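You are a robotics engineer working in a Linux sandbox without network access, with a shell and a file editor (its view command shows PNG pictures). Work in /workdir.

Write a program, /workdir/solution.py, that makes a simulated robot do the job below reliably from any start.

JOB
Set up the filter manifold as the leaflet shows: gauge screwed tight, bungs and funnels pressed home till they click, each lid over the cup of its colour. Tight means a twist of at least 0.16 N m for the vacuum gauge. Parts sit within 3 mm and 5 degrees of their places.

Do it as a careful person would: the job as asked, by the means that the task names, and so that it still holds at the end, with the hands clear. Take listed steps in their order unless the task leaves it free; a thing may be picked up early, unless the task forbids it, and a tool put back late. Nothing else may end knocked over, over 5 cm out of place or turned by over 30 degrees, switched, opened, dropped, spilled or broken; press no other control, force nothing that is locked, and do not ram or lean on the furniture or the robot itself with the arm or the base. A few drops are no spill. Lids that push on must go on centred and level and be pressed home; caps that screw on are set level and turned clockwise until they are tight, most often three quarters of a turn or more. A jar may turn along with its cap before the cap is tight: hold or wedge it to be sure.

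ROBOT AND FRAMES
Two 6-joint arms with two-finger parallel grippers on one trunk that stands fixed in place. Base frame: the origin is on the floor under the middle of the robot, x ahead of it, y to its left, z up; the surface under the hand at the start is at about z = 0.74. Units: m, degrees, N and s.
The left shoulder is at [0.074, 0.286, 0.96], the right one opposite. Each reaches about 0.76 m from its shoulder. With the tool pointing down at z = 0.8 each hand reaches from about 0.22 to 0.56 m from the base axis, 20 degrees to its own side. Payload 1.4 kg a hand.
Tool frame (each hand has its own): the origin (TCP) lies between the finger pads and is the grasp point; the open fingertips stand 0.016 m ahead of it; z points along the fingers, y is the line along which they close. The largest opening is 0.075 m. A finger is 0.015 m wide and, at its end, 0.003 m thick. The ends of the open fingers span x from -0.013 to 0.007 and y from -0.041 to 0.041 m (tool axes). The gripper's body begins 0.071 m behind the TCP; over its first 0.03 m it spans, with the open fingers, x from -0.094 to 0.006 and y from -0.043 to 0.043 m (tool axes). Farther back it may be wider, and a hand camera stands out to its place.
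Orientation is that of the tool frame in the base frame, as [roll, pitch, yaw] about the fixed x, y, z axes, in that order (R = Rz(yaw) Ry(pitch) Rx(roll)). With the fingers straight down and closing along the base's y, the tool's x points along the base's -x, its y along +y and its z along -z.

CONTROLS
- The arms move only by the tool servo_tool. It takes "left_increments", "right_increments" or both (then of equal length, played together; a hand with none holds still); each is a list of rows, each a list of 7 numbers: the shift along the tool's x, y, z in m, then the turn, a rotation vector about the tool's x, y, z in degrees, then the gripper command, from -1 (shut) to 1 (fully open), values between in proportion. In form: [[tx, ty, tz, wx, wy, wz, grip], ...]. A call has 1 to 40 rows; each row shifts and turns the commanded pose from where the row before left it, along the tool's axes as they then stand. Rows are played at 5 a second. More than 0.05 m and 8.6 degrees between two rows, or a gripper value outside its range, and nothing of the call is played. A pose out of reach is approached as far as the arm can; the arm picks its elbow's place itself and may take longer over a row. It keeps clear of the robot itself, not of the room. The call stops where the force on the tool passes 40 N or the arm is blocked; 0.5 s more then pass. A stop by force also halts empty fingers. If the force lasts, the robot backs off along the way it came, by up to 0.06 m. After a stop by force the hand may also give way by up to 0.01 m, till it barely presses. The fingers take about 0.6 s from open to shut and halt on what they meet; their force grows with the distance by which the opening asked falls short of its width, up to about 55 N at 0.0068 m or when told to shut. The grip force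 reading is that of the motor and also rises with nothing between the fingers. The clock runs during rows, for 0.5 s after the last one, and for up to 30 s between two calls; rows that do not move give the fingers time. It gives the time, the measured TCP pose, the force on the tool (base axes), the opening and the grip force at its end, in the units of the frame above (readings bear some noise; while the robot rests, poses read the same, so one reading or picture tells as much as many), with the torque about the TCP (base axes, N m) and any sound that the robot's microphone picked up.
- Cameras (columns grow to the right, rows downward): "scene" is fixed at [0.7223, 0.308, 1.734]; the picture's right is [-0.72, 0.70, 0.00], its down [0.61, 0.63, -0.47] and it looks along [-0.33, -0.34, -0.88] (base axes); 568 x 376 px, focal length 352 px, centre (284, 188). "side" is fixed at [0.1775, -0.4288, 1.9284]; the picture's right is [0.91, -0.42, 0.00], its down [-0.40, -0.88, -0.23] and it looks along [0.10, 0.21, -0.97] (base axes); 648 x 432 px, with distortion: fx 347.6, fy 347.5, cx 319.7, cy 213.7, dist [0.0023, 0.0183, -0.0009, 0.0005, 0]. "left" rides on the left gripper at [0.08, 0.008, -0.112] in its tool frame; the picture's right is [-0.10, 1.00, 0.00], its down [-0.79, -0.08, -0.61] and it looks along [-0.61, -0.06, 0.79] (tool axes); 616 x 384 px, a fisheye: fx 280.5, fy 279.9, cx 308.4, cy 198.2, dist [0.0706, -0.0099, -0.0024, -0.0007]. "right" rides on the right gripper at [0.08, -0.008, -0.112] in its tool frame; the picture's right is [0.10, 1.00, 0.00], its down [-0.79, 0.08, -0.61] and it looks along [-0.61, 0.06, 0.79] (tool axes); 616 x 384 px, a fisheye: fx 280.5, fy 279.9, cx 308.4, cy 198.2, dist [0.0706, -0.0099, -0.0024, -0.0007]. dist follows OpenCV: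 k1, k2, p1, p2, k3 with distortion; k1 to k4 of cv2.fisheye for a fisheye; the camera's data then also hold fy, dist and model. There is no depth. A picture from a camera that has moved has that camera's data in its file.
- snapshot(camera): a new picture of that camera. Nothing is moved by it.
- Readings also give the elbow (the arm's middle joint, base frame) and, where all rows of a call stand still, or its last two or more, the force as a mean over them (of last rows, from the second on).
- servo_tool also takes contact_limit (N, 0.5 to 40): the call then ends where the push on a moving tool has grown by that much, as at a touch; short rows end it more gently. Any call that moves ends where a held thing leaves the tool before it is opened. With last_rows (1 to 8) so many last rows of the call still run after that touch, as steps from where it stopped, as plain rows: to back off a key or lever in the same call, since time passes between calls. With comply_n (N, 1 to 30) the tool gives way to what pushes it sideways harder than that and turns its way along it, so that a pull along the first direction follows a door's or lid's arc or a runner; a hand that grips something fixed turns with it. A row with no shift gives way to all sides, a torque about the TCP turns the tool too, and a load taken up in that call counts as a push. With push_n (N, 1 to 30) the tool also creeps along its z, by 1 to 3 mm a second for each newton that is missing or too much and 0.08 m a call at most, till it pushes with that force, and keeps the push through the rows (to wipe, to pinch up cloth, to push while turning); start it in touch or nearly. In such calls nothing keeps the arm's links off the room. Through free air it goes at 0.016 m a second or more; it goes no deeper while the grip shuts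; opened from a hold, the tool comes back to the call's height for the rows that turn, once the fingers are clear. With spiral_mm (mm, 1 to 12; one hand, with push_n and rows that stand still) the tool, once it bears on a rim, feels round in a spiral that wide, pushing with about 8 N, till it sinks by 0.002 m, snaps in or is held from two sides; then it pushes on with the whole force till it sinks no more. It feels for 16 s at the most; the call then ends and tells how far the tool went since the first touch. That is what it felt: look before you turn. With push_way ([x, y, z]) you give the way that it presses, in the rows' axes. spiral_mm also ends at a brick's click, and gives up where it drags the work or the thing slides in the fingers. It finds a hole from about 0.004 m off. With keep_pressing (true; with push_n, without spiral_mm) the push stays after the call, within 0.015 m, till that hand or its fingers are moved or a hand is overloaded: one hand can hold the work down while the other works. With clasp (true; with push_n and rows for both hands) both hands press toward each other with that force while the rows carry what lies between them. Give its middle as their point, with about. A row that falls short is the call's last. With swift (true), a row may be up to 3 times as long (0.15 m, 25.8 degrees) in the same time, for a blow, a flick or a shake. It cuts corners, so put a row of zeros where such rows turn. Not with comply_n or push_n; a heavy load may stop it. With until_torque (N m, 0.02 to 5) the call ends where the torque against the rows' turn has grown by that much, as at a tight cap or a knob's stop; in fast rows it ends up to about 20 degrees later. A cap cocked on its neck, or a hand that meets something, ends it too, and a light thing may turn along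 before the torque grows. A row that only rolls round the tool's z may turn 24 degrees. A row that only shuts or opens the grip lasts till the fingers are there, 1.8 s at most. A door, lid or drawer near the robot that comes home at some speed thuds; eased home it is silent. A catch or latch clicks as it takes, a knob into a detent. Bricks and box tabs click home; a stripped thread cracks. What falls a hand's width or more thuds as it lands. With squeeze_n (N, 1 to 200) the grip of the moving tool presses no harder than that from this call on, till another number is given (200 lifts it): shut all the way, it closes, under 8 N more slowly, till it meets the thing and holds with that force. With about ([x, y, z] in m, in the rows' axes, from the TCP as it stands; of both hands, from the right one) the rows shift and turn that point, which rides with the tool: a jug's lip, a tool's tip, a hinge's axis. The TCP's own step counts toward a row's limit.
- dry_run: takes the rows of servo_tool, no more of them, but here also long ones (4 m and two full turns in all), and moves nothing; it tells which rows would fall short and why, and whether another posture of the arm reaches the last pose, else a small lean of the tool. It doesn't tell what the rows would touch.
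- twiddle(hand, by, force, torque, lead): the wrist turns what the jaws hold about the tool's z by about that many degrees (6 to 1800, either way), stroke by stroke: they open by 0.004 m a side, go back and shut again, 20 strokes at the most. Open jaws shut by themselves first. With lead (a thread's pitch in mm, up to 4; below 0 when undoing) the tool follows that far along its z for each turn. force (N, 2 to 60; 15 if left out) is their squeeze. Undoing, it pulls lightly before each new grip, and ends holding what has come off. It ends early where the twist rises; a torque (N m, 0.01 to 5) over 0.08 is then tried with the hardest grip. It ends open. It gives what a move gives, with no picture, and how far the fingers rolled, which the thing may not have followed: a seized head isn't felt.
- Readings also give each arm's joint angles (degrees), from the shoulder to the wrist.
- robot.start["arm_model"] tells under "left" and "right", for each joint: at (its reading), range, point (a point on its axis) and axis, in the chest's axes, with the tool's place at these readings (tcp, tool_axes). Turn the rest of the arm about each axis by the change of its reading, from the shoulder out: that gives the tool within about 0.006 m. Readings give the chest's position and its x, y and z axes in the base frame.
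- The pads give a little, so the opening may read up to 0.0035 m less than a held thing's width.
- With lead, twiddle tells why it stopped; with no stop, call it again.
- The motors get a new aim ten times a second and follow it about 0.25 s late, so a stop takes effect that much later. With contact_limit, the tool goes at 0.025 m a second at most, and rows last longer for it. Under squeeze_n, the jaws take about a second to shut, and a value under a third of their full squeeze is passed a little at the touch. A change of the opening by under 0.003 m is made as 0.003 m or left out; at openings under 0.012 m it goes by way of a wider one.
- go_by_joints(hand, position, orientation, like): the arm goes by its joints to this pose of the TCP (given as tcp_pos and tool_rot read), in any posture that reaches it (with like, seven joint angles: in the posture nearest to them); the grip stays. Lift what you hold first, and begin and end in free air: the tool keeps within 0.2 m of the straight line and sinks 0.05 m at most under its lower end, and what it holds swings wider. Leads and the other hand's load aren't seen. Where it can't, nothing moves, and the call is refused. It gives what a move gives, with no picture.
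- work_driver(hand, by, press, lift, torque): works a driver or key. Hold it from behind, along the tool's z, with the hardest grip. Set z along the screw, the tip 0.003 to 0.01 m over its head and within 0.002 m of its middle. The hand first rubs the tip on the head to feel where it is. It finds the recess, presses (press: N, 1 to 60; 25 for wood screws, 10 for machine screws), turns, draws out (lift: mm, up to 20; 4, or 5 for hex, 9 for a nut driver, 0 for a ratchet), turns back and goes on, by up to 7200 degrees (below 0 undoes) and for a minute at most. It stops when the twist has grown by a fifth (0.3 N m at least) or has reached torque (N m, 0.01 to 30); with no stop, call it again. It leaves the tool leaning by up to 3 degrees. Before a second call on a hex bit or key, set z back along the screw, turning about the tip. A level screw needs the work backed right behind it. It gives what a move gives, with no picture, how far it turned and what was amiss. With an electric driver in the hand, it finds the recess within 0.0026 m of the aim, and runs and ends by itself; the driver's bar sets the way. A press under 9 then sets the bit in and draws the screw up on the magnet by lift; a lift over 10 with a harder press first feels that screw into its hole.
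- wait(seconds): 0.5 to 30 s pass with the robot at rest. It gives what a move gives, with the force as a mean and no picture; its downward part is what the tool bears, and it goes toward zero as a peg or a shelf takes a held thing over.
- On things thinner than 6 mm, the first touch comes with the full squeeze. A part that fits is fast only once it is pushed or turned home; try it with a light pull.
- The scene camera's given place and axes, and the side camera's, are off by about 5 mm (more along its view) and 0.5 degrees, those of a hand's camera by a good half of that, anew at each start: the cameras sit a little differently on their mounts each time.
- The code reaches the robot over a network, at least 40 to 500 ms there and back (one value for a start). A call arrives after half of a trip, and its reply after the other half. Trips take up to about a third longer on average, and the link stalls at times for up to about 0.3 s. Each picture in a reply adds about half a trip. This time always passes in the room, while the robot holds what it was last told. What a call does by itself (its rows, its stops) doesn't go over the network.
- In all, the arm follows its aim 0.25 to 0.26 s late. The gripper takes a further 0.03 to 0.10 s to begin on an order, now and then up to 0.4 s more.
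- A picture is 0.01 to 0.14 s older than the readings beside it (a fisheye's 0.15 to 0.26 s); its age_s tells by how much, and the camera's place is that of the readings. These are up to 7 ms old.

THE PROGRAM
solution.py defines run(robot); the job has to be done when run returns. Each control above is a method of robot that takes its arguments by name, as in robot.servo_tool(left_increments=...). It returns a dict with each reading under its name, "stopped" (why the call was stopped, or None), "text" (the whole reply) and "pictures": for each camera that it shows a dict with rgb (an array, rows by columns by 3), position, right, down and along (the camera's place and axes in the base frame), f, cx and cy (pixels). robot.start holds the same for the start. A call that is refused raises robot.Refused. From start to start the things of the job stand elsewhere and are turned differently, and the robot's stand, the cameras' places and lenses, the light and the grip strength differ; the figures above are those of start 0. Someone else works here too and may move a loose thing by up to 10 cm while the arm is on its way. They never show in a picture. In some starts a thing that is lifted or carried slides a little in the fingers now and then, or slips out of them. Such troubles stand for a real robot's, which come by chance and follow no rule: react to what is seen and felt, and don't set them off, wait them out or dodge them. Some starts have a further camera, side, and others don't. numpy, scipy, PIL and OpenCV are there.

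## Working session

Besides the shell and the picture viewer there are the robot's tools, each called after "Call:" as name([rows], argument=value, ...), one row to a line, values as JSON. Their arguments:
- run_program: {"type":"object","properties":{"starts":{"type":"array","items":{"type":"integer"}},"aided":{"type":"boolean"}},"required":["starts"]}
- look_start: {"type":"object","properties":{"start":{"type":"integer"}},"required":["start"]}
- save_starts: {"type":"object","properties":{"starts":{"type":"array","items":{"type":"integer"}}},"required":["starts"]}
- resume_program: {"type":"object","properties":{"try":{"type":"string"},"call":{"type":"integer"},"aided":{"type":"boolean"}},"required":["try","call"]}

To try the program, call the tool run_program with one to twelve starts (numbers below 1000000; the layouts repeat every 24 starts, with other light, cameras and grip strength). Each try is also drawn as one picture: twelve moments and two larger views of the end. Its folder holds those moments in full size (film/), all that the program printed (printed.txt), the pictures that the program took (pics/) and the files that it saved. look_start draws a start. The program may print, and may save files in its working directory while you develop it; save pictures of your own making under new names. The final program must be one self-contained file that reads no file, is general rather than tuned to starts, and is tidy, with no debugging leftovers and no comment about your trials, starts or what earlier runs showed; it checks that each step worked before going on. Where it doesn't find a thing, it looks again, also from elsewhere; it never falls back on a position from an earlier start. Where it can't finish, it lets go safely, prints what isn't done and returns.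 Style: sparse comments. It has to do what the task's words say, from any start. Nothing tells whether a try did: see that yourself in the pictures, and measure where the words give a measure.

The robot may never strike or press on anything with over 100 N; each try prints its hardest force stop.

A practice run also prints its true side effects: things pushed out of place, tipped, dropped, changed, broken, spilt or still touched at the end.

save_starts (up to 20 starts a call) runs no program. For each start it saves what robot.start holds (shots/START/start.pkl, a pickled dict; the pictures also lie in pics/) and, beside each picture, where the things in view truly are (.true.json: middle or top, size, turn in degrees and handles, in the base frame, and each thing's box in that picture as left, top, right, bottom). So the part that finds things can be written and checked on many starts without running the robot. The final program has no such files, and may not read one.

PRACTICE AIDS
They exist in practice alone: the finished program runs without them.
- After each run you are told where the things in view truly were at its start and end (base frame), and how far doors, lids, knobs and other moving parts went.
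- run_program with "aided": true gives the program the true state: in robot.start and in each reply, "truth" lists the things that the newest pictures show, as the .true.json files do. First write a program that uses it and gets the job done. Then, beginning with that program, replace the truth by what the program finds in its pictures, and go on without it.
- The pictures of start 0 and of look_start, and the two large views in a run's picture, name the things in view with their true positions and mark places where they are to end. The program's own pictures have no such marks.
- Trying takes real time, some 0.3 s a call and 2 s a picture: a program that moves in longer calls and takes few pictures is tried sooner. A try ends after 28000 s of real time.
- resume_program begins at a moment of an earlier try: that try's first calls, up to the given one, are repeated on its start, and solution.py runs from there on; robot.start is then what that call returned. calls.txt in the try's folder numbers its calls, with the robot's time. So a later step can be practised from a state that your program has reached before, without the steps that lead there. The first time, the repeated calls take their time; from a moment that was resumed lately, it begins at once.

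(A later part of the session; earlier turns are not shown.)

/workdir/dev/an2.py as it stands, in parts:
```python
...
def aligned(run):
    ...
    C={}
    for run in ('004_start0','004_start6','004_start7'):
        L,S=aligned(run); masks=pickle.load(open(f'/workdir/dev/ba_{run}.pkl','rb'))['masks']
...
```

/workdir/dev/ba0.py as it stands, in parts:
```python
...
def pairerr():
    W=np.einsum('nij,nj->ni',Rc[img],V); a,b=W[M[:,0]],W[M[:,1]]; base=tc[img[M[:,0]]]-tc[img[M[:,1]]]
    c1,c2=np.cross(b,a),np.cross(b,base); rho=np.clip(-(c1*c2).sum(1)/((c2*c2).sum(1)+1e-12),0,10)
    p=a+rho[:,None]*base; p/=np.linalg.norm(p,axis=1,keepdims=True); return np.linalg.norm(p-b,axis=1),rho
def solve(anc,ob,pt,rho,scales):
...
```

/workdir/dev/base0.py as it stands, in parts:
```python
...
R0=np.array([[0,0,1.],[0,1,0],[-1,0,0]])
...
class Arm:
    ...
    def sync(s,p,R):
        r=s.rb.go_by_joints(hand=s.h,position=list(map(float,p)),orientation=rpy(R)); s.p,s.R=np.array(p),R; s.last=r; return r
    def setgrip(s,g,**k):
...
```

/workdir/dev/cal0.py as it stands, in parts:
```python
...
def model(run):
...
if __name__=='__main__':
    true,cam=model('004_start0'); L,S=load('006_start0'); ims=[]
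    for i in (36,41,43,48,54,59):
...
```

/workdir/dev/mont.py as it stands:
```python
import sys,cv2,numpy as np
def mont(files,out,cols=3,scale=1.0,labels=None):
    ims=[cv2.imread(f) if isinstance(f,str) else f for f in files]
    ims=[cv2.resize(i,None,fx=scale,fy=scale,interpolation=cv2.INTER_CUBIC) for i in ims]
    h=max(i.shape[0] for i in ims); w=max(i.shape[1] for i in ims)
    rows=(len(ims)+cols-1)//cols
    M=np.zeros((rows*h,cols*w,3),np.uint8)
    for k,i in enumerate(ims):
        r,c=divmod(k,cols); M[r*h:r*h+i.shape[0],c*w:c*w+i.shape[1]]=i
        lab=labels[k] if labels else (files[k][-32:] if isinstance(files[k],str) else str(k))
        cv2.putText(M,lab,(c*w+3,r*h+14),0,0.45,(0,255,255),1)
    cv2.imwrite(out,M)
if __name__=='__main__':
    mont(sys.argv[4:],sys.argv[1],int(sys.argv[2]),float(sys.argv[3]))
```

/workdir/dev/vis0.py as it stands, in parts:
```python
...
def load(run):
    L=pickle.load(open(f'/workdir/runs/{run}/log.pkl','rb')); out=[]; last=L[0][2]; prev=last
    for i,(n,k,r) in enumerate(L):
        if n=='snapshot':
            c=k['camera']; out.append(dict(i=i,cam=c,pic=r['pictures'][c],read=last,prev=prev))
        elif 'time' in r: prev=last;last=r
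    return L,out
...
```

View /workdir/view/m1.png

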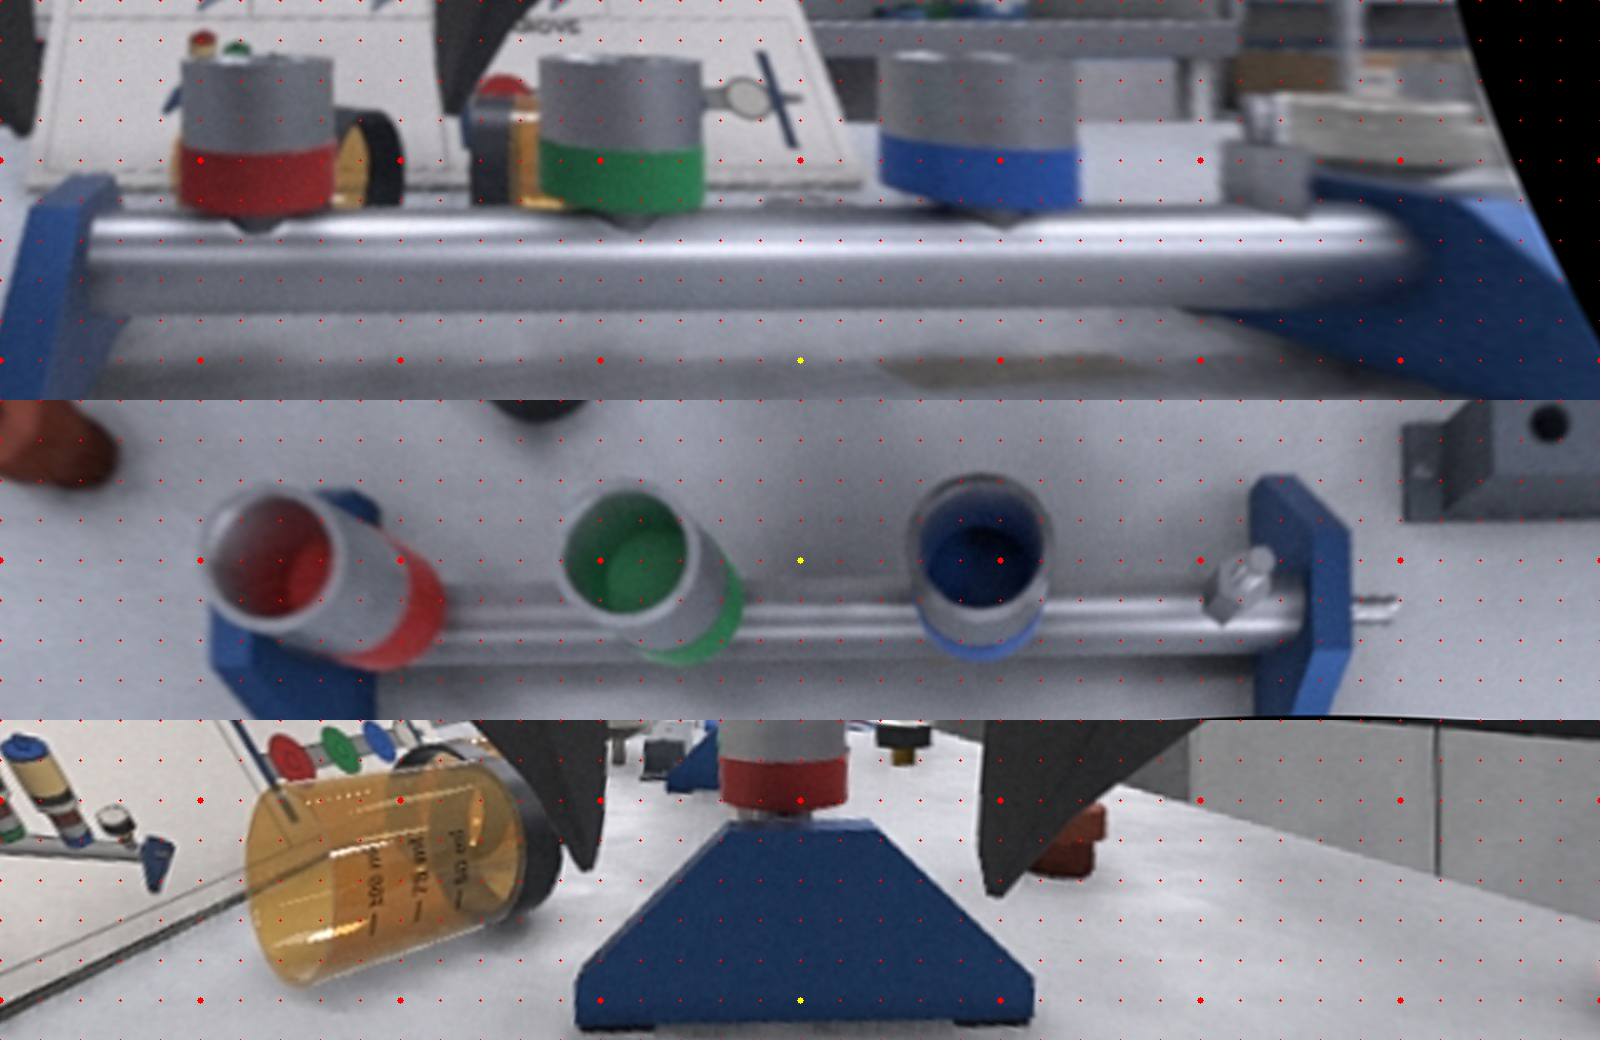

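```bash
cd /workdir && mkdir -p src && cat > src/a_geom.py <<'E'
"""Sets up the filter manifold: gauge, bungs, supports, discs, funnels, lids."""
import cv2
import numpy as np
import scipy.sparse as sparse
from scipy.sparse.csgraph import connected_components
from scipy.spatial import ConvexHull
from scipy.spatial.transform import Rotation

TABLE = 0.74
X, Y, Z = np.eye(3)
SIDE = {"left": 1, "right": -1}
OTHER = {"left": "right", "right": "left"}
OPEN = 0.075


# ---------------------------------------------------------------- geometry

def norm(v):
    return np.linalg.norm(v, axis=-1)


def unit(v):
    return v / (norm(v)[..., None] + 1e-12)


def flat(v):
    return np.asarray(v) * [1, 1, 0]


def spin(vector):
    return Rotation.from_rotvec(vector).as_matrix()


def rotvec(matrix):
    return Rotation.from_matrix(matrix).as_rotvec()


def turn(axis, degrees):
    """Rotation about coordinate axis 0, 1 or 2, for any array of angles."""
    a = np.radians(degrees)
    i, j = (axis + 1) % 3, (axis + 2) % 3
    R = np.zeros(np.shape(a) + (3, 3))
    R[..., axis, axis] = 1
    R[..., i, i] = R[..., j, j] = np.cos(a)
    R[..., j, i] = np.sin(a)
    R[..., i, j] = -R[..., j, i]
    return R


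def skew(v):
    return np.cross(np.eye(3), np.asarray(v)[..., None, :])


def angle(a, b):
    return np.degrees(np.arctan2(norm(np.cross(a, b)), np.sum(a * b, -1)))


def heading(v):
    return np.degrees(np.arctan2(v[..., 1], v[..., 0]))


def align(a, b):
    """The least rotation that takes direction a to b."""
    return spin(unit(np.cross(a, b)) * np.radians(angle(a, b)))


def tool(yaw, pitch):
    """Fingers down, leaning by pitch toward yaw; the camera trails behind."""
    return turn(2, yaw) @ turn(1, 180 - np.asarray(pitch))


# ---------------------------------------------------------------- kinematics

UPPER, FORE, FORE_BEND = 0.264, np.hypot(0.245, 0.06), np.arctan2(0.06, 0.245)
WRIST, TCP_OFFSET = 0.074, np.array([0.044, 0, 0.1663])
LOW = np.array([-148, -88, 2, -88, 2, -118])
HIGH = np.array([173, 118, 175, 88, 178, 118])


def shoulder(hand):
    return np.array([0.06, 0.3 * SIDE[hand], 0.96])


def chain(hand, q):
    """Tool pose, then a point on each joint's axis and these axes."""
    s = SIDE[hand]
    base = turn(2, -s * q[..., 0])
    out, across = base[..., 0], base[..., 1]
    slope = q[..., 1] + q[..., 2] - 90
    upper, fore = np.radians(q[..., 1, None]), np.radians(slope[..., None]) - FORE_BEND
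    wrist = base @ turn(1, slope + q[..., 3])
    R = wrist @ turn(2, s * (q[..., 4] - 90)) @ turn(0, -s * q[..., 5]) @ turn(1, 90)
    p1 = shoulder(hand) + 0.02 * out
    p2 = p1 + UPPER * (np.sin(upper) * out + np.cos(upper) * Z)
    p3 = p2 + FORE * (np.cos(fore) * out - np.sin(fore) * Z)
    p4 = p3 + WRIST * wrist[..., 0]
    points = np.stack([p1 - 0.02 * out, p1, p2, p3, p4, p4], -2)
    axes = np.stack([-s * base[..., 2], across, across, across, s * wrist[..., 2], -s * R[..., 2]], -2)
    return p4 + R @ TCP_OFFSET, R, points, axes


def fk(hand, q):
    return chain(hand, q)[:2]


def ik(hand, p, R):
    """Joint angles and their margin to the limits in degrees (below 0: out of reach)."""
    s = SIDE[hand]
    w = p - R @ TCP_OFFSET - shoulder(hand)
    yaw = np.arctan2(w[..., 1], w[..., 0])
    across = np.cos(yaw)[..., None] * R[..., 1, :] - np.sin(yaw)[..., None] * R[..., 0, :]
    pitch = np.arctan2(-R[..., 2, 2], np.cos(yaw) * R[..., 0, 2] + np.sin(yaw) * R[..., 1, 2])
    pitch = np.where(pitch < -np.pi / 2, pitch + 2 * np.pi, pitch)
    r = np.hypot(w[..., 0], w[..., 1]) - 0.02 - WRIST * np.cos(pitch)
    z = w[..., 2] + WRIST * np.sin(pitch)
    stretch = (r * r + z * z - UPPER ** 2 - FORE ** 2) / (2 * UPPER * FORE)
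    bend = np.arccos(np.clip(stretch, -1, 1))
    lean = np.arctan2(r, z) - np.arctan2(FORE * np.sin(bend), UPPER + FORE * np.cos(bend))
    elbow = bend + FORE_BEND
    q = np.degrees(np.stack([-s * yaw, lean, elbow, pitch - lean - elbow + np.pi / 2,
                             np.pi / 2 + s * np.arcsin(np.clip(across[..., 2], -1, 1)),
                             -s * np.arctan2(across[..., 0], across[..., 1])], -1))
    margin = np.minimum(np.minimum(q - LOW, HIGH - q).min(-1), np.degrees(bend) / 2)
    return q, np.where(stretch > 1, 100 * (1 - stretch), margin)
E
cat > src/c_view.py <<'E'


# ---------------------------------------------------------------- pictures and outline fitting

class View:
    """A picture with its camera's pose and lens."""

    def __init__(self, picture):
        self.rgb = np.asarray(picture["rgb"], np.uint8)
        self.p = np.array(picture["position"], float)
        u, _, v = np.linalg.svd(np.array([picture[k] for k in ("right", "down", "along")]).T)
        self.R = u @ v
        self.focal = np.array([picture["f"], picture.get("fy", picture["f"])])
        self.centre = np.array([picture["cx"], picture["cy"]])
        self.dist = np.array(picture.get("dist", np.zeros(5)), float)
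        self.fisheye = picture.get("model") == "fisheye"
        self.free = np.ones(self.rgb.shape[:2], np.uint8)
        self._slopes = None

    def radius(self, theta):
        k = self.dist
        if self.fisheye:
            t = np.minimum(theta, 1.5) ** 2
            return theta * (1 + t * (k[0] + t * (k[1] + t * (k[2] + t * k[3]))))
        r = np.tan(np.minimum(theta, 1.3))
        t = np.minimum(r, 1.3) ** 2
        return r * (1 + t * (k[0] + t * (k[1] + t * k[4])))

    def project(self, points):
        v = (points - self.p) @ self.R
        r = np.hypot(v[..., 0], v[..., 1]) + 1e-12
        return v[..., :2] * (self.radius(np.arctan2(r, v[..., 2])) / r)[..., None] * self.focal + self.centre

    def rays(self, pixels):
        xy = (pixels - self.centre) / self.focal
        table = np.linspace(0, 1.5, 600)
        theta = np.interp(norm(xy), self.radius(table), table)[..., None]
        return np.concatenate([unit(xy) * np.sin(theta), np.cos(theta)], -1) @ self.R.T

    def on_level(self, pixels, z):
        rays = self.rays(pixels)
        return self.p + rays * (z - self.p[2]) / np.minimum(rays[..., 2:], -1e-3)

    def shows(self, points):
        return sample(self.free, self.project(points), cv2.INTER_NEAREST) > 0

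    def slopes(self):
        """Gradients of brightness and two colour differences, in units of their noise."""
        if self._slopes is None:
            mix = np.float32([[0.33, 0.34, 0.33], [0.8, -0.8, 0], [-0.5, -0.5, 1.0]])
            image = cv2.GaussianBlur(self.rgb.astype(np.float32) @ mix.T, (0, 0), 0.7)
            gx, gy = cv2.Scharr(image, -1, 1, 0) / 32, cv2.Scharr(image, -1, 0, 1) / 32
            noise = 0.5 + np.percentile(norm(gx[::4, ::4])[self.free[::4, ::4] > 0], 30)
            self._slopes = gx / np.float32(noise), gy / np.float32(noise)
        return self._slopes

    def edge_strength(self, pixels, normals, how=cv2.INTER_CUBIC):
        gx, gy = (sample(g, pixels, how) for g in self.slopes())
        nx, ny = normals.astype(np.float32).T[:, :, None, None]
        across, along = gx * nx + gy * ny, gy * nx - gx * ny
        return np.sqrt(np.einsum("ijk,ijk->ij", across, across)), np.sqrt(np.einsum("ijk,ijk->ij", along, along))


def sample(image, pixels, how=cv2.INTER_LINEAR):
    shape = pixels.shape[:-1] + image.shape[2:]
    if pixels.size == 0:
        return np.zeros(shape, image.dtype)
    grid = pixels.astype(np.float32).reshape(len(pixels) if pixels.ndim > 2 else 1, -1, 2)
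    return cv2.remap(image, grid, None, how).reshape(shape)


class Outline:
    """The edge points of some bodies that a view shows; they move as one rigid thing."""

    def __init__(self, view, bodies, others=()):
        self.view = view
        points, tangents = (np.concatenate(a) for a in zip(*(b.edges(view.p) for b in bodies)))
        seen = np.ones(len(points), bool)
        for body in bodies:
            seen[seen] = ~body.hides(points[seen], view.p, -0.0004)
        self.possible = max(seen.sum(), 1)
        seen[seen] = view.shows(points[seen])
        for body in others:
            seen[seen] = ~body.hides(points[seen], view.p, 0.0012)
        self.seen = seen
        self.points, self.tangents = points[seen], tangents[seen]
        self.pixels = view.project(self.points)
        along = unit(view.project(self.points + 1e-4 * self.tangents) - self.pixels)
        self.normals = along[:, ::-1] * [1, -1]

    def scores(self, shifts):
        """How well the outline lies on edges after each shift in space."""
        pick = slice(None, None, len(self.points) // 130 + 1)
        pixels = self.view.project(self.points[pick, None] + shifts)
        across, along = self.view.edge_strength(pixels, self.normals[pick], cv2.INTER_LINEAR)
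        strength = np.maximum(across - along, 0)
        return np.mean(strength / (strength + 5), 0)

    def match(self, reach):
        """Offsets along the normals to the likeliest edges, with a weight for each."""
        steps = np.arange(-reach - 0.5, reach + 0.6, 0.5)
        pixels = self.pixels[:, None] + steps[:, None] * self.normals[:, None]
        across, along = self.view.edge_strength(pixels, self.normals)
        before, here, after = across[:, :-2], across[:, 1:-1], across[:, 2:]
        strength = np.maximum(here - along[:, 1:-1] - 0.7, 0) * ((here > before) & (here >= after))
        strength = strength / (strength + 3)
        best = np.argmax(strength * np.exp(-(steps[1:-1] / reach) ** 2), 1)
        a, b, c, weight = (v[np.arange(len(best)), best] for v in (before, here, after, strength))
        return steps[best + 1] + np.clip(0.25 * (c - a) / (2 * b - a - c + 1e-6), -0.25, 0.25), weight

    def jacobian(self, pivot):
        """Change of the offsets with a shift and with a turn about the pivot."""
        moved = self.view.project(self.points[:, None] + 1e-5 * np.eye(3)) - self.pixels[:, None]
        shift = np.einsum("nij,nj->ni", moved, self.normals) / 1e-5
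        return np.concatenate([shift, np.cross(self.points - pivot, shift)], 1)
E
cat > src/b_body.py <<'E'


# ---------------------------------------------------------------- shapes

class Shape:
    """Tubes (x, inner radius, outer radius, foot, top) and convex blocks, in mm.

    Rings (x, radius, z), walls (x, radius, foot, top) and the blocks' edges are what a picture shows.
    """

    def __init__(self, tubes=(), rings=(), walls=(), blocks=(), plain_blocks=()):
        self.tubes = np.reshape(tubes, (-1, 5)) / 1000
        self.rings = np.reshape(rings, (-1, 3)) / 1000
        self.walls = np.reshape(walls, (-1, 4)) / 1000
        self.blocks, lines = [], []
        corners = [[x + s * r, s * r, z] for x, _, r, *ends in self.tubes for s, z in zip((-1, 1), ends)]
        for n, block in enumerate([*blocks, *plain_blocks]):
            hull = ConvexHull(np.array(block) / 1000)
            corners += hull.points.tolist()
            self.blocks.append(np.unique(hull.equations.round(6), axis=0))
            if n < len(blocks):
                lines += [hull.points[list(pair)] for pair in sorted(creases(hull))]
        lines = np.reshape(lines, (-1, 2, 3))
        share = np.linspace(0.2, 0.8, 4)[:, None, None]
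        self.line_points = (lines[:, 0] + share * (lines[:, 1] - lines[:, 0])).reshape(-1, 3)
        self.line_tangents = np.tile(unit(lines[:, 1] - lines[:, 0]), (4, 1))
        self.low, self.high = np.min(corners, 0), np.max(corners, 0)
        self.middle, self.size = (self.low + self.high) / 2, norm(self.high - self.low) / 2


def creases(hull):
    return {tuple(sorted(np.delete(hull.simplices[i], k)))
            for i, near in enumerate(hull.neighbors) for k, j in enumerate(near)
            if hull.equations[i, :3] @ hull.equations[j, :3] < 0.99}


def box(xs, ys, zs):
    return [(x, y, z) for x in xs for y in ys for z in zs]


def prism(xs, profile):
    return [(x, y, z) for x in xs for y, z in profile]


class Body:
    """A shape at a pose; a round part's origin is the middle of its foot."""

    def __init__(self, kind, p, R, colour=None, shape=None):
        self.kind, self.p, self.R, self.colour = kind, np.array(p, float), np.array(R, float), colour
        self.shape = shape or SHAPES[kind]
        self.quality = 0.0

    def at(self, p, R=None):
        return Body(self.kind, p, self.R if R is None else R, self.colour, self.shape)

    @property
    def axis(self):
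        return self.R[:, 2]

    @property
    def middle(self):
        return self.p + self.R @ self.shape.middle

    @property
    def top(self):
        return self.p + self.axis * self.shape.high[2]

    def move(self, shift, rotation=np.eye(3), pivot=0.0):
        self.p, self.R = rotation @ (self.p - pivot) + pivot + shift, rotation @ self.R

    def edges(self, eye):
        shape, eye = self.shape, (eye - self.p) @ self.R
        points, tangents = [shape.line_points], [shape.line_tangents]
        for x, r, z in shape.rings:
            spokes = turn(2, np.linspace(0, 360, 48 if r > 0.012 else 20, endpoint=False))
            points.append([x, 0, z] + r * spokes[..., 0])
            tangents.append(spokes[..., 1])
        for x, r, foot, top in shape.walls:
            away = flat(eye - x * X)
            if norm(away) > 1.05 * r:
                spread = np.degrees(np.arccos(r / norm(away)))
                heights = foot + (top - foot) * np.linspace(0.15, 0.85, 12 if top - foot > 0.03 else 4)
                for spoke in turn(2, heading(away) + np.array([-spread, spread]))[..., 0]:
                    points.append(x * X + r * spoke + heights[:, None] * Z)
                    tangents.append(np.tile(Z, (len(heights), 1)))
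        return np.concatenate(points) @ self.R.T + self.p, np.concatenate(tangents) @ self.R.T

    def hides(self, points, eye, grow):
        """Which points the body, grown by some margin, hides from the eye."""
        start = (points - self.p) @ self.R
        way = (eye - points) @ self.R
        way[np.abs(way) < 1e-9] = 1e-9
        hidden = np.zeros(len(points), bool)
        if not np.any(norm(np.cross(self.shape.middle - start, unit(way))) < self.shape.size + 0.002):
            return hidden
        for x, inner, outer, foot, top in self.shape.tubes:
            ends = (np.array([[foot - grow], [top + grow]]) - start[:, 2]) / way[:, 2]
            first, last = np.maximum(ends.min(0), 0), np.minimum(ends.max(0), 1)
            s, w = start[:, :2] - [x, 0], way[:, :2]
            nearest = np.clip(-np.sum(s * w, 1) / np.sum(w * w, 1), first, last)
            radii = norm(s + np.array([nearest, first, last])[..., None] * w)
            hidden |= (first < last) & (radii[0] < outer + grow) & (radii.max(0) > inner - grow)
        for planes in self.shape.blocks:
            rate = way @ planes[:, :3].T + 1e-12
            cross = (grow - start @ planes[:, :3].T - planes[:, 3]) / rate
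            hidden |= np.where(rate < 0, cross, 0).max(1) < np.where(rate > 0, cross, 1).min(1)
        return hidden

    def distance(self, points):
        local = (points - self.p) @ self.R
        least = np.full(local.shape[:-1], np.inf)
        for x, inner, outer, foot, top in self.shape.tubes:
            r = np.hypot(local[..., 0] - x, local[..., 1])
            side = np.maximum(r - outer, inner - r) if inner else r - outer
            end = np.maximum(foot - local[..., 2], local[..., 2] - top)
            outside = np.hypot(np.maximum(side, 0), np.maximum(end, 0))
            least = np.minimum(least, outside + np.minimum(np.maximum(side, end), 0))
        for planes in self.shape.blocks:
            least = np.minimum(least, np.max(local @ planes[:, :3].T + planes[:, 3], -1))
        return least
E
cat > dev/lib.py <<'E'
import glob,sys,pickle,time,os
sys.path.insert(0,'/workdir/dev')
from mont import mont
for _f in sorted(glob.glob('/workdir/src/*.py')): exec(compile(open(_f).read(),_f,'exec'))
np.set_printoptions(precision=4,suppress=True,linewidth=200)
def draw(view,bodies,others=(),size=400,pad=12,pts=None):
    o=Outline(view,bodies,others); u=o.pixels if len(o.pixels) else view.project(np.array([b.middle for b in bodies]))
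    lo=u.min(0)-pad; hi=u.max(0)+pad; c=(lo+hi)/2; w=max((hi-lo).max(),40); s=size/w
    M=np.array([[s,0,size/2-s*c[0]],[0,s,size/2-s*c[1]]]); im=cv2.warpAffine(view.rgb,M,(size,size),flags=cv2.INTER_CUBIC)[...,::-1].copy()
    if len(o.pixels):
        off,wt=o.match(1.5)
        for p,f,k in zip(o.pixels,off,wt): cv2.circle(im,tuple(((M@[*p,1])*16).round().astype(int).tolist()),18,(0,255,0) if abs(f)<.8 and k>.15 else (255,0,255),-1,cv2.LINE_AA,4)
    return im[::-1,::-1].copy() if view.fisheye else im
E
cat > dev/geo.py <<'E'
import cal0, an2, vis0, tri
from lib import *
from scipy.sparse.linalg import spsolve
G=dict(bp=14,bh=14,bR=19,bH=28,bi=7.5, ss=5.5,sc=22,s0=36,s1=48,sR=27,sl=24.3,si=21.3,sf=49,sH=56, dR=20,dH=10, lp=22.5,l0=7,l1=10,lR=29,lk=8.5,l2=14,lH=28,
 gn=10,g0=16,gR=24,gH=37,gd=22.5,gz=38, fR=28,fh=16,fi=25,ft=27.5,fH=75, c0=-135,c1=-45,c2=45,cR=18.5,ci=15,cb=19,cz0=41,cz1=56,cH=80,px=118,pr=4,pH=70,ph=58,
 a0=-181.5,a1=-169.5,a2=143,a3=155,pw=55,pt=18,pz0=2,pz1=12,pz2=48)
if os.path.exists('/workdir/dev/G.pkl'): G.update(pickle.load(open('/workdir/dev/G.pkl','rb')))
for a in sys.argv[1:]: k,v=a.split('=');G[k]=float(v)
def shapes(G):
    g=type('G',(),G); cs=(g.c0,g.c1,g.c2); prof=[(s*y,z) for s in(-1,1) for y,z in((g.pw,g.pz0),(g.pw,g.pz1),(g.pt,g.pz2))]
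    return dict(bung=Shape([(0,g.bi,g.bp,0,g.bh+1),(0,g.bi,g.bR,g.bh,g.bH)],[(0,g.bp,0),(0,g.bR,g.bh),(0,g.bR,g.bH),(0,g.bi,g.bH)],[(0,g.bp,0,g.bh),(0,g.bR,g.bh,g.bH)]),
     support=Shape([(0,0,g.ss,0,30),(0,0,14,29,37),(0,0,g.sR,g.s0,g.s1),(0,g.si,g.sl,g.s1-1,g.sH)],[(0,g.ss,0),(0,g.sR,g.s0),(0,g.sR,g.s1),(0,g.sl,g.sH),(0,g.si,g.sH),(0,g.si,g.sf)],[(0,g.ss,0,g.sc),(0,g.sR,g.s0,g.s1)]),
     disc=Shape([(0,0,g.dR,0,g.dH)],[(0,g.dR,0),(0,g.dR,g.dH)],[(0,g.dR,0,g.dH)]),
     lid=Shape([(0,0,g.lp,0,g.l0+1),(0,0,g.lR,g.l0,g.l1),(0,0,g.lk,g.l1-1,g.lH)],[(0,g.lp,0),(0,g.lR,g.l0),(0,g.lR,g.l1),(0,g.lk,g.l2),(0,g.lk,g.lH)],[(0,g.lk,g.l2,g.lH),(0,g.lp,0,g.l0)]),
     gauge=Shape([(0,0,g.gn,0,g.g0+1),(0,0,g.gR,g.g0,g.gH)],[(0,g.gn,0),(0,g.gR,g.g0),(0,g.gR,g.gH),(0,g.gd,g.gz)],[(0,g.gn,0,g.g0),(0,g.gR,g.g0,g.gH)]),
     funnel=Shape([(0,g.fi,g.fR,0,g.fh),(0,25,g.ft,g.fh-1,g.fH)],[(0,g.fR,0),(0,g.fi,0),(0,g.fR,g.fh),(0,g.ft,g.fH)],[(0,g.fR,0,g.fh),(0,g.ft,g.fh,g.fH)]),
     manifold=Shape([(c,g.ci,g.cR,g.cz0,g.cH) for c in cs]+[(c,0,g.cb,g.cz0,g.cz1) for c in cs]+[(g.px,0,g.pr,40,g.pH),(g.px,0,8,36,g.ph)],
        [(c,r,z) for c in cs for r,z in((g.cb,g.cz0),(g.cb,g.cz1),(g.cR,g.cH),(g.ci,g.cH))]+[(g.px,g.pr,g.pH)],
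        [(c,*w) for c in cs for w in((g.cb,g.cz0,g.cz1),(g.cR,g.cz1,g.cH))]+[(g.px,g.pr,g.ph,g.pH)],
        [prism((g.a0,g.a1),prof),prism((g.a2,g.a3),prof)],[prism((-170,144),[(14*np.cos(a),29+14*np.sin(a)) for a in np.arange(8)*np.pi/4])]))
SHAPES=shapes(G); import lib; lib.SHAPES=SHAPES
views=[];worlds={}
true,cam=cal0.model('004_start0')
for run in ('004_start0','004_start6','004_start7','006_start0'):
    if run[2]=='4': L,S=an2.aligned(run); S=[s for s in S if np.abs(s['q']-s['qprev']).max()>3][::2]
    else:
        L,S=vis0.load(run); S=S[:36]
        for s in S: s['c']=cam(s)
    masks=pickle.load(open(f'/workdir/dev/ba_004_{run[4:]}.pkl','rb'))['masks']; W=[]
    for t in L[0][2]['truth']:
        k=t['name'].split()[-1]; R=turn(2,t['yaw'])
        if run[2]=='6' and k=='funnel' and abs(t['centre'][1]+.169)<.01: continue
        if k=='funnel': continue
        b=Body(k,t['centre'],R); b.p[2]=.74; b.sig=.0004; b.p0=b.p.copy(); W.append(b)
    for s in S:
        v=View(s['pic']); v.R,v.p=s['c'].R,s['c'].t.copy(); v.free=masks[s['cam']]; v.W=W; v.run=run; v.slopes(); v._slopes=tuple(g.astype(np.float16) for g in v._slopes); views.append(v)
    worlds[run]=W; del L,S
View.slopes=lambda s: s.__dict__.get('cur') or tuple(g.astype(np.float32) for g in s._slopes)
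def each(vs):
    for v in vs:
        v.cur=v.slopes(); yield v; v.cur=None
def cube(r,st): g=np.arange(-r,r+1e-6,st); return np.stack(np.meshgrid(g,g,g),-1).reshape(-1,3)
for run,W in worlds.items():
    vs=[v for v in views if v.run==run]; sh=cube(.012,.002); tot=0
    for v in each(vs[::2]):
        o=Outline(v,W)
        if len(o.points)>50: tot=tot+o.scores(sh)
    d=sh[tot.argmax()]; print(run,d)
    for v in vs: v.p-=d
    for v in each(vs):
        o=Outline(v,W); sh=cube(.003,.001)
        if len(o.points)>50: v.p-=sh[o.scores(sh).argmax()]
        v.p0,v.R0=v.p.copy(),v.R.copy()
    extra=[('gauge',{'0':[.335,-.583],'6':[.39,-.37],'7':[.385,-.17]}[run[-1]],None)]
    extra+={'0':[('funnel',[.617,-.285],0),('funnel',[.73,.115],0)],'6':[('funnel',[.605,-.117],0),('funnel',[.671,.174],0)],'7':[('funnel',[.628,-.179],0),('funnel',[.308,.079],0)]}[run[-1]]
    for k,xy,_ in extra:
        sh=cube(.04 if k=='gauge' else .002,.002); sh=sh[np.abs(sh[:,2])<1e-6]; best=(0,)
        C=[Body(k,[*xy,.74],np.eye(3))] if k=='gauge' else [Body(k,np.array([*xy,.768])-.0375*turn(2,y)[:,0],turn(2,y)@turn(1,90)) for y in range(0,360,4)]
        tot=np.zeros((len(C),len(sh)))
        for v in each(sorted([v for v in vs if v.shows(C[0].middle)],key=lambda v:norm(v.p-C[0].p))[:8]):
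            for i,b in enumerate(C):
                o=Outline(v,[b])
                if len(o.points)>30: tot[i]+=o.scores(sh)
        i,j=np.unravel_index(tot.argmax(),tot.shape); b=C[i]; b.move(sh[j]); b.sig=.003; b.p0=b.p.copy(); W.append(b); print(k,b.middle,heading(b.axis))
bodies=[b for W in worlds.values() for b in W]; keys=list(G); G0=dict(G)
owner=lambda k:{'b':'bung','s':'support','d':'disc','l':'lid','g':'gauge','f':'funnel'}.get(k[0],'manifold')
fixed=dict(bH=28,sH=56,dH=10,lH=28,cH=80,a0=-181.5)
for reach in (3,3,2,1.5,1.5,1):
    SH=shapes(G); SD={k:shapes({**G,k:G[k]+.01})[owner(k)] for k in keys}
    for b in bodies: b.shape=SH[b.kind]
    n=len(keys)+3*len(bodies)+6*len(views); H=np.zeros((n,n)); g=np.zeros(n); res=[]
    for iv,v in enumerate(each(views)):
        for b in v.W:
            if norm(b.middle-v.p)>.5 or not (b.kind=='manifold' or v.shows(b.middle)): continue
            o=Outline(v,[b],[c for c in v.W if c is not b])
            if len(o.points)<20: continue
            off,w=o.match(reach); w=w/(1+(off/(reach/2.5))**2)/.5**2; J=o.jacobian(b.middle); ks=[i for i,k in enumerate(keys) if owner(k)==b.kind]
            Js=[]
            for i in ks:
                P=Body(b.kind,b.p,b.R,shape=SD[keys[i]]).edges(v.p)[0]
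                Js.append(((P[o.seen]-o.points)*J[:,:3]).sum(1)/.01 if len(P)==len(o.seen) else 0*off)
            A=np.concatenate([np.array(Js).T,J[:,[0,1,5]],-o.jacobian(v.p)],1); ib=len(keys)+3*bodies.index(b); ic=len(keys)+3*len(bodies)+6*iv
            idx=np.r_[ks,ib:ib+3,ic:ic+6]; H[np.ix_(idx,idx)]+=A.T@(A*w[:,None]); g[idx]+=A.T@(w*off); res+=list(off[w>.5])
    pr=np.r_[[1/.02 if k in fixed else 1/2 for k in keys],np.ravel([[1/b.sig,1/b.sig,20] for b in bodies]),np.tile([1/.0015]*3+[1/.006]*3,len(views))]**2
    x=np.r_[[G[k]-fixed.get(k,G0[k]) for k in keys],np.ravel([[*(b.p-b.p0)[:2],0] for b in bodies]),np.ravel([np.r_[v.p-v.p0,rotvec(v.R@v.R0.T)] for v in views])]
    d=np.linalg.solve(H+np.diag(pr),g-pr*x); print(reach,len(res),np.median(np.abs(res)))
    for i,k in enumerate(keys): G[k]+=d[i]
    for b,e in zip(bodies,d[len(keys):].reshape(-1,3)): b.move([e[0],e[1],0],spin(Z*e[2]),b.middle)
    for v,e in zip(views,d[len(keys)+3*len(bodies):].reshape(-1,6)): v.p=v.p+e[:3]; v.R=spin(e[3:])@v.R
print({k:round(float(v),2) for k,v in G.items()}); pickle.dump(G,open('/workdir/dev/G.pkl','wb'))
SH=shapes(G); ims=[]
for b in bodies: b.shape=SH[b.kind]
for k in ('bung','support','lid','gauge','funnel','disc'):
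    c=[(norm(b.middle-v.p),angle(v.p-b.middle,Z),v,b) for v in views for b in v.W if b.kind==k and v.shows(b.middle+.022*np.r_[np.eye(3),-np.eye(3)]).all()]
    for lo,hi in((0,55),(65,95)):
        _,_,v,b=min([x for x in c if lo<x[1]<hi],key=lambda x:x[0]); ims.append(draw(v,[b]))
mont(ims,'/workdir/view/m1.png',4)
vs=[v for v in views if v.run[2]=='6']; mont([draw(vs[i],vs[i].W[:1],size=1600)[500:1150] for i in(25,30)],'/workdir/view/m2.png',1)
E
export OMP_NUM_THREADS=1 OPENBLAS_NUM_THREADS=1; time python3 dev/geo.py
```

```text
004_start0 [ 0.002  0.004 -0.002]
gauge [ 0.351  -0.577   0.7585] 0.0
funnel [ 0.615 -0.283  0.768] -112.00000000000001
funnel [0.728 0.117 0.768] 168.0
004_start6 [-0.012  0.002  0.   ]
gauge [ 0.384  -0.398   0.7585] 0.0
funnel [ 0.603 -0.115  0.768] -156.00000000000003
funnel [0.669 0.176 0.768] 128.0
004_start7 [-0.006  0.002  0.   ]
gauge [ 0.381  -0.166   0.7585] 0.0
funnel [ 0.626 -0.177  0.768] 176.0
funnel [0.308 0.081 0.768] 0.0
006_start0 [ 0.006  0.002 -0.004]
gauge [ 0.347  -0.575   0.7585] 0.0
funnel [ 0.617 -0.283  0.768] -116.00000000000001
funnel [0.728 0.117 0.768] 176.0
3 107190 0.9304315932095051
3 116670 0.6886766850948334
2 113737 0.49379064375534654
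1.5 106519 0.3902259021997452
1.5 111639 0.3521197438240051
1 100465 0.26025882363319397
{'bp': 13.08, 'bh': 15.92, 'bR': 18.89, 'bH': 27.95, 'bi': 7.25, 'ss': 4.79, 'sc': 22.0, 's0': 37.15, 's1': 49.13, 'sR': 26.7, 'sl': 22.6, 'si': 21.66, 'sf': 51.01, 'sH': 55.89, 'dR': 19.38, 'dH': 9.91, 'lp': 21.88, 'l0': 8.63, 'l1': 8.8, 'lR': 29.18, 'lk': 8.25, 'l2': 13.0, 'lH': 27.92, 'gn': 10.03, 'g0': 16.65, 'gR': 23.14, 'gH': 37.66, 'gd': 22.75, 'gz': 37.9, 'fR': 26.91, 'fh': 16.47, 'fi': 26.58, 'ft': 27.1, 'fH': 75.6, 'c0': -130.79, 'c1': -40.66, 'c2': 49.45, 'cR': 18.89, 'ci': 15.65, 'cb': 19.07, 'cz0': 46.29, 'cz1': 60.06, 'cH': 80.07, 'px': 123.57, 'pr': 3.43, 'pH': 70.06, 'ph': 58.0, 'a0': -181.51, 'a1': -169.82, 'a2': 148.81, 'a3': 160.56, 'pw': 54.95, 'pt': 18.04, 'pz0': 1.87, 'pz1': 11.49, 'pz2': 47.91}
real	0m52.725s
user	0m50.793s
sys	0m2.283s
```

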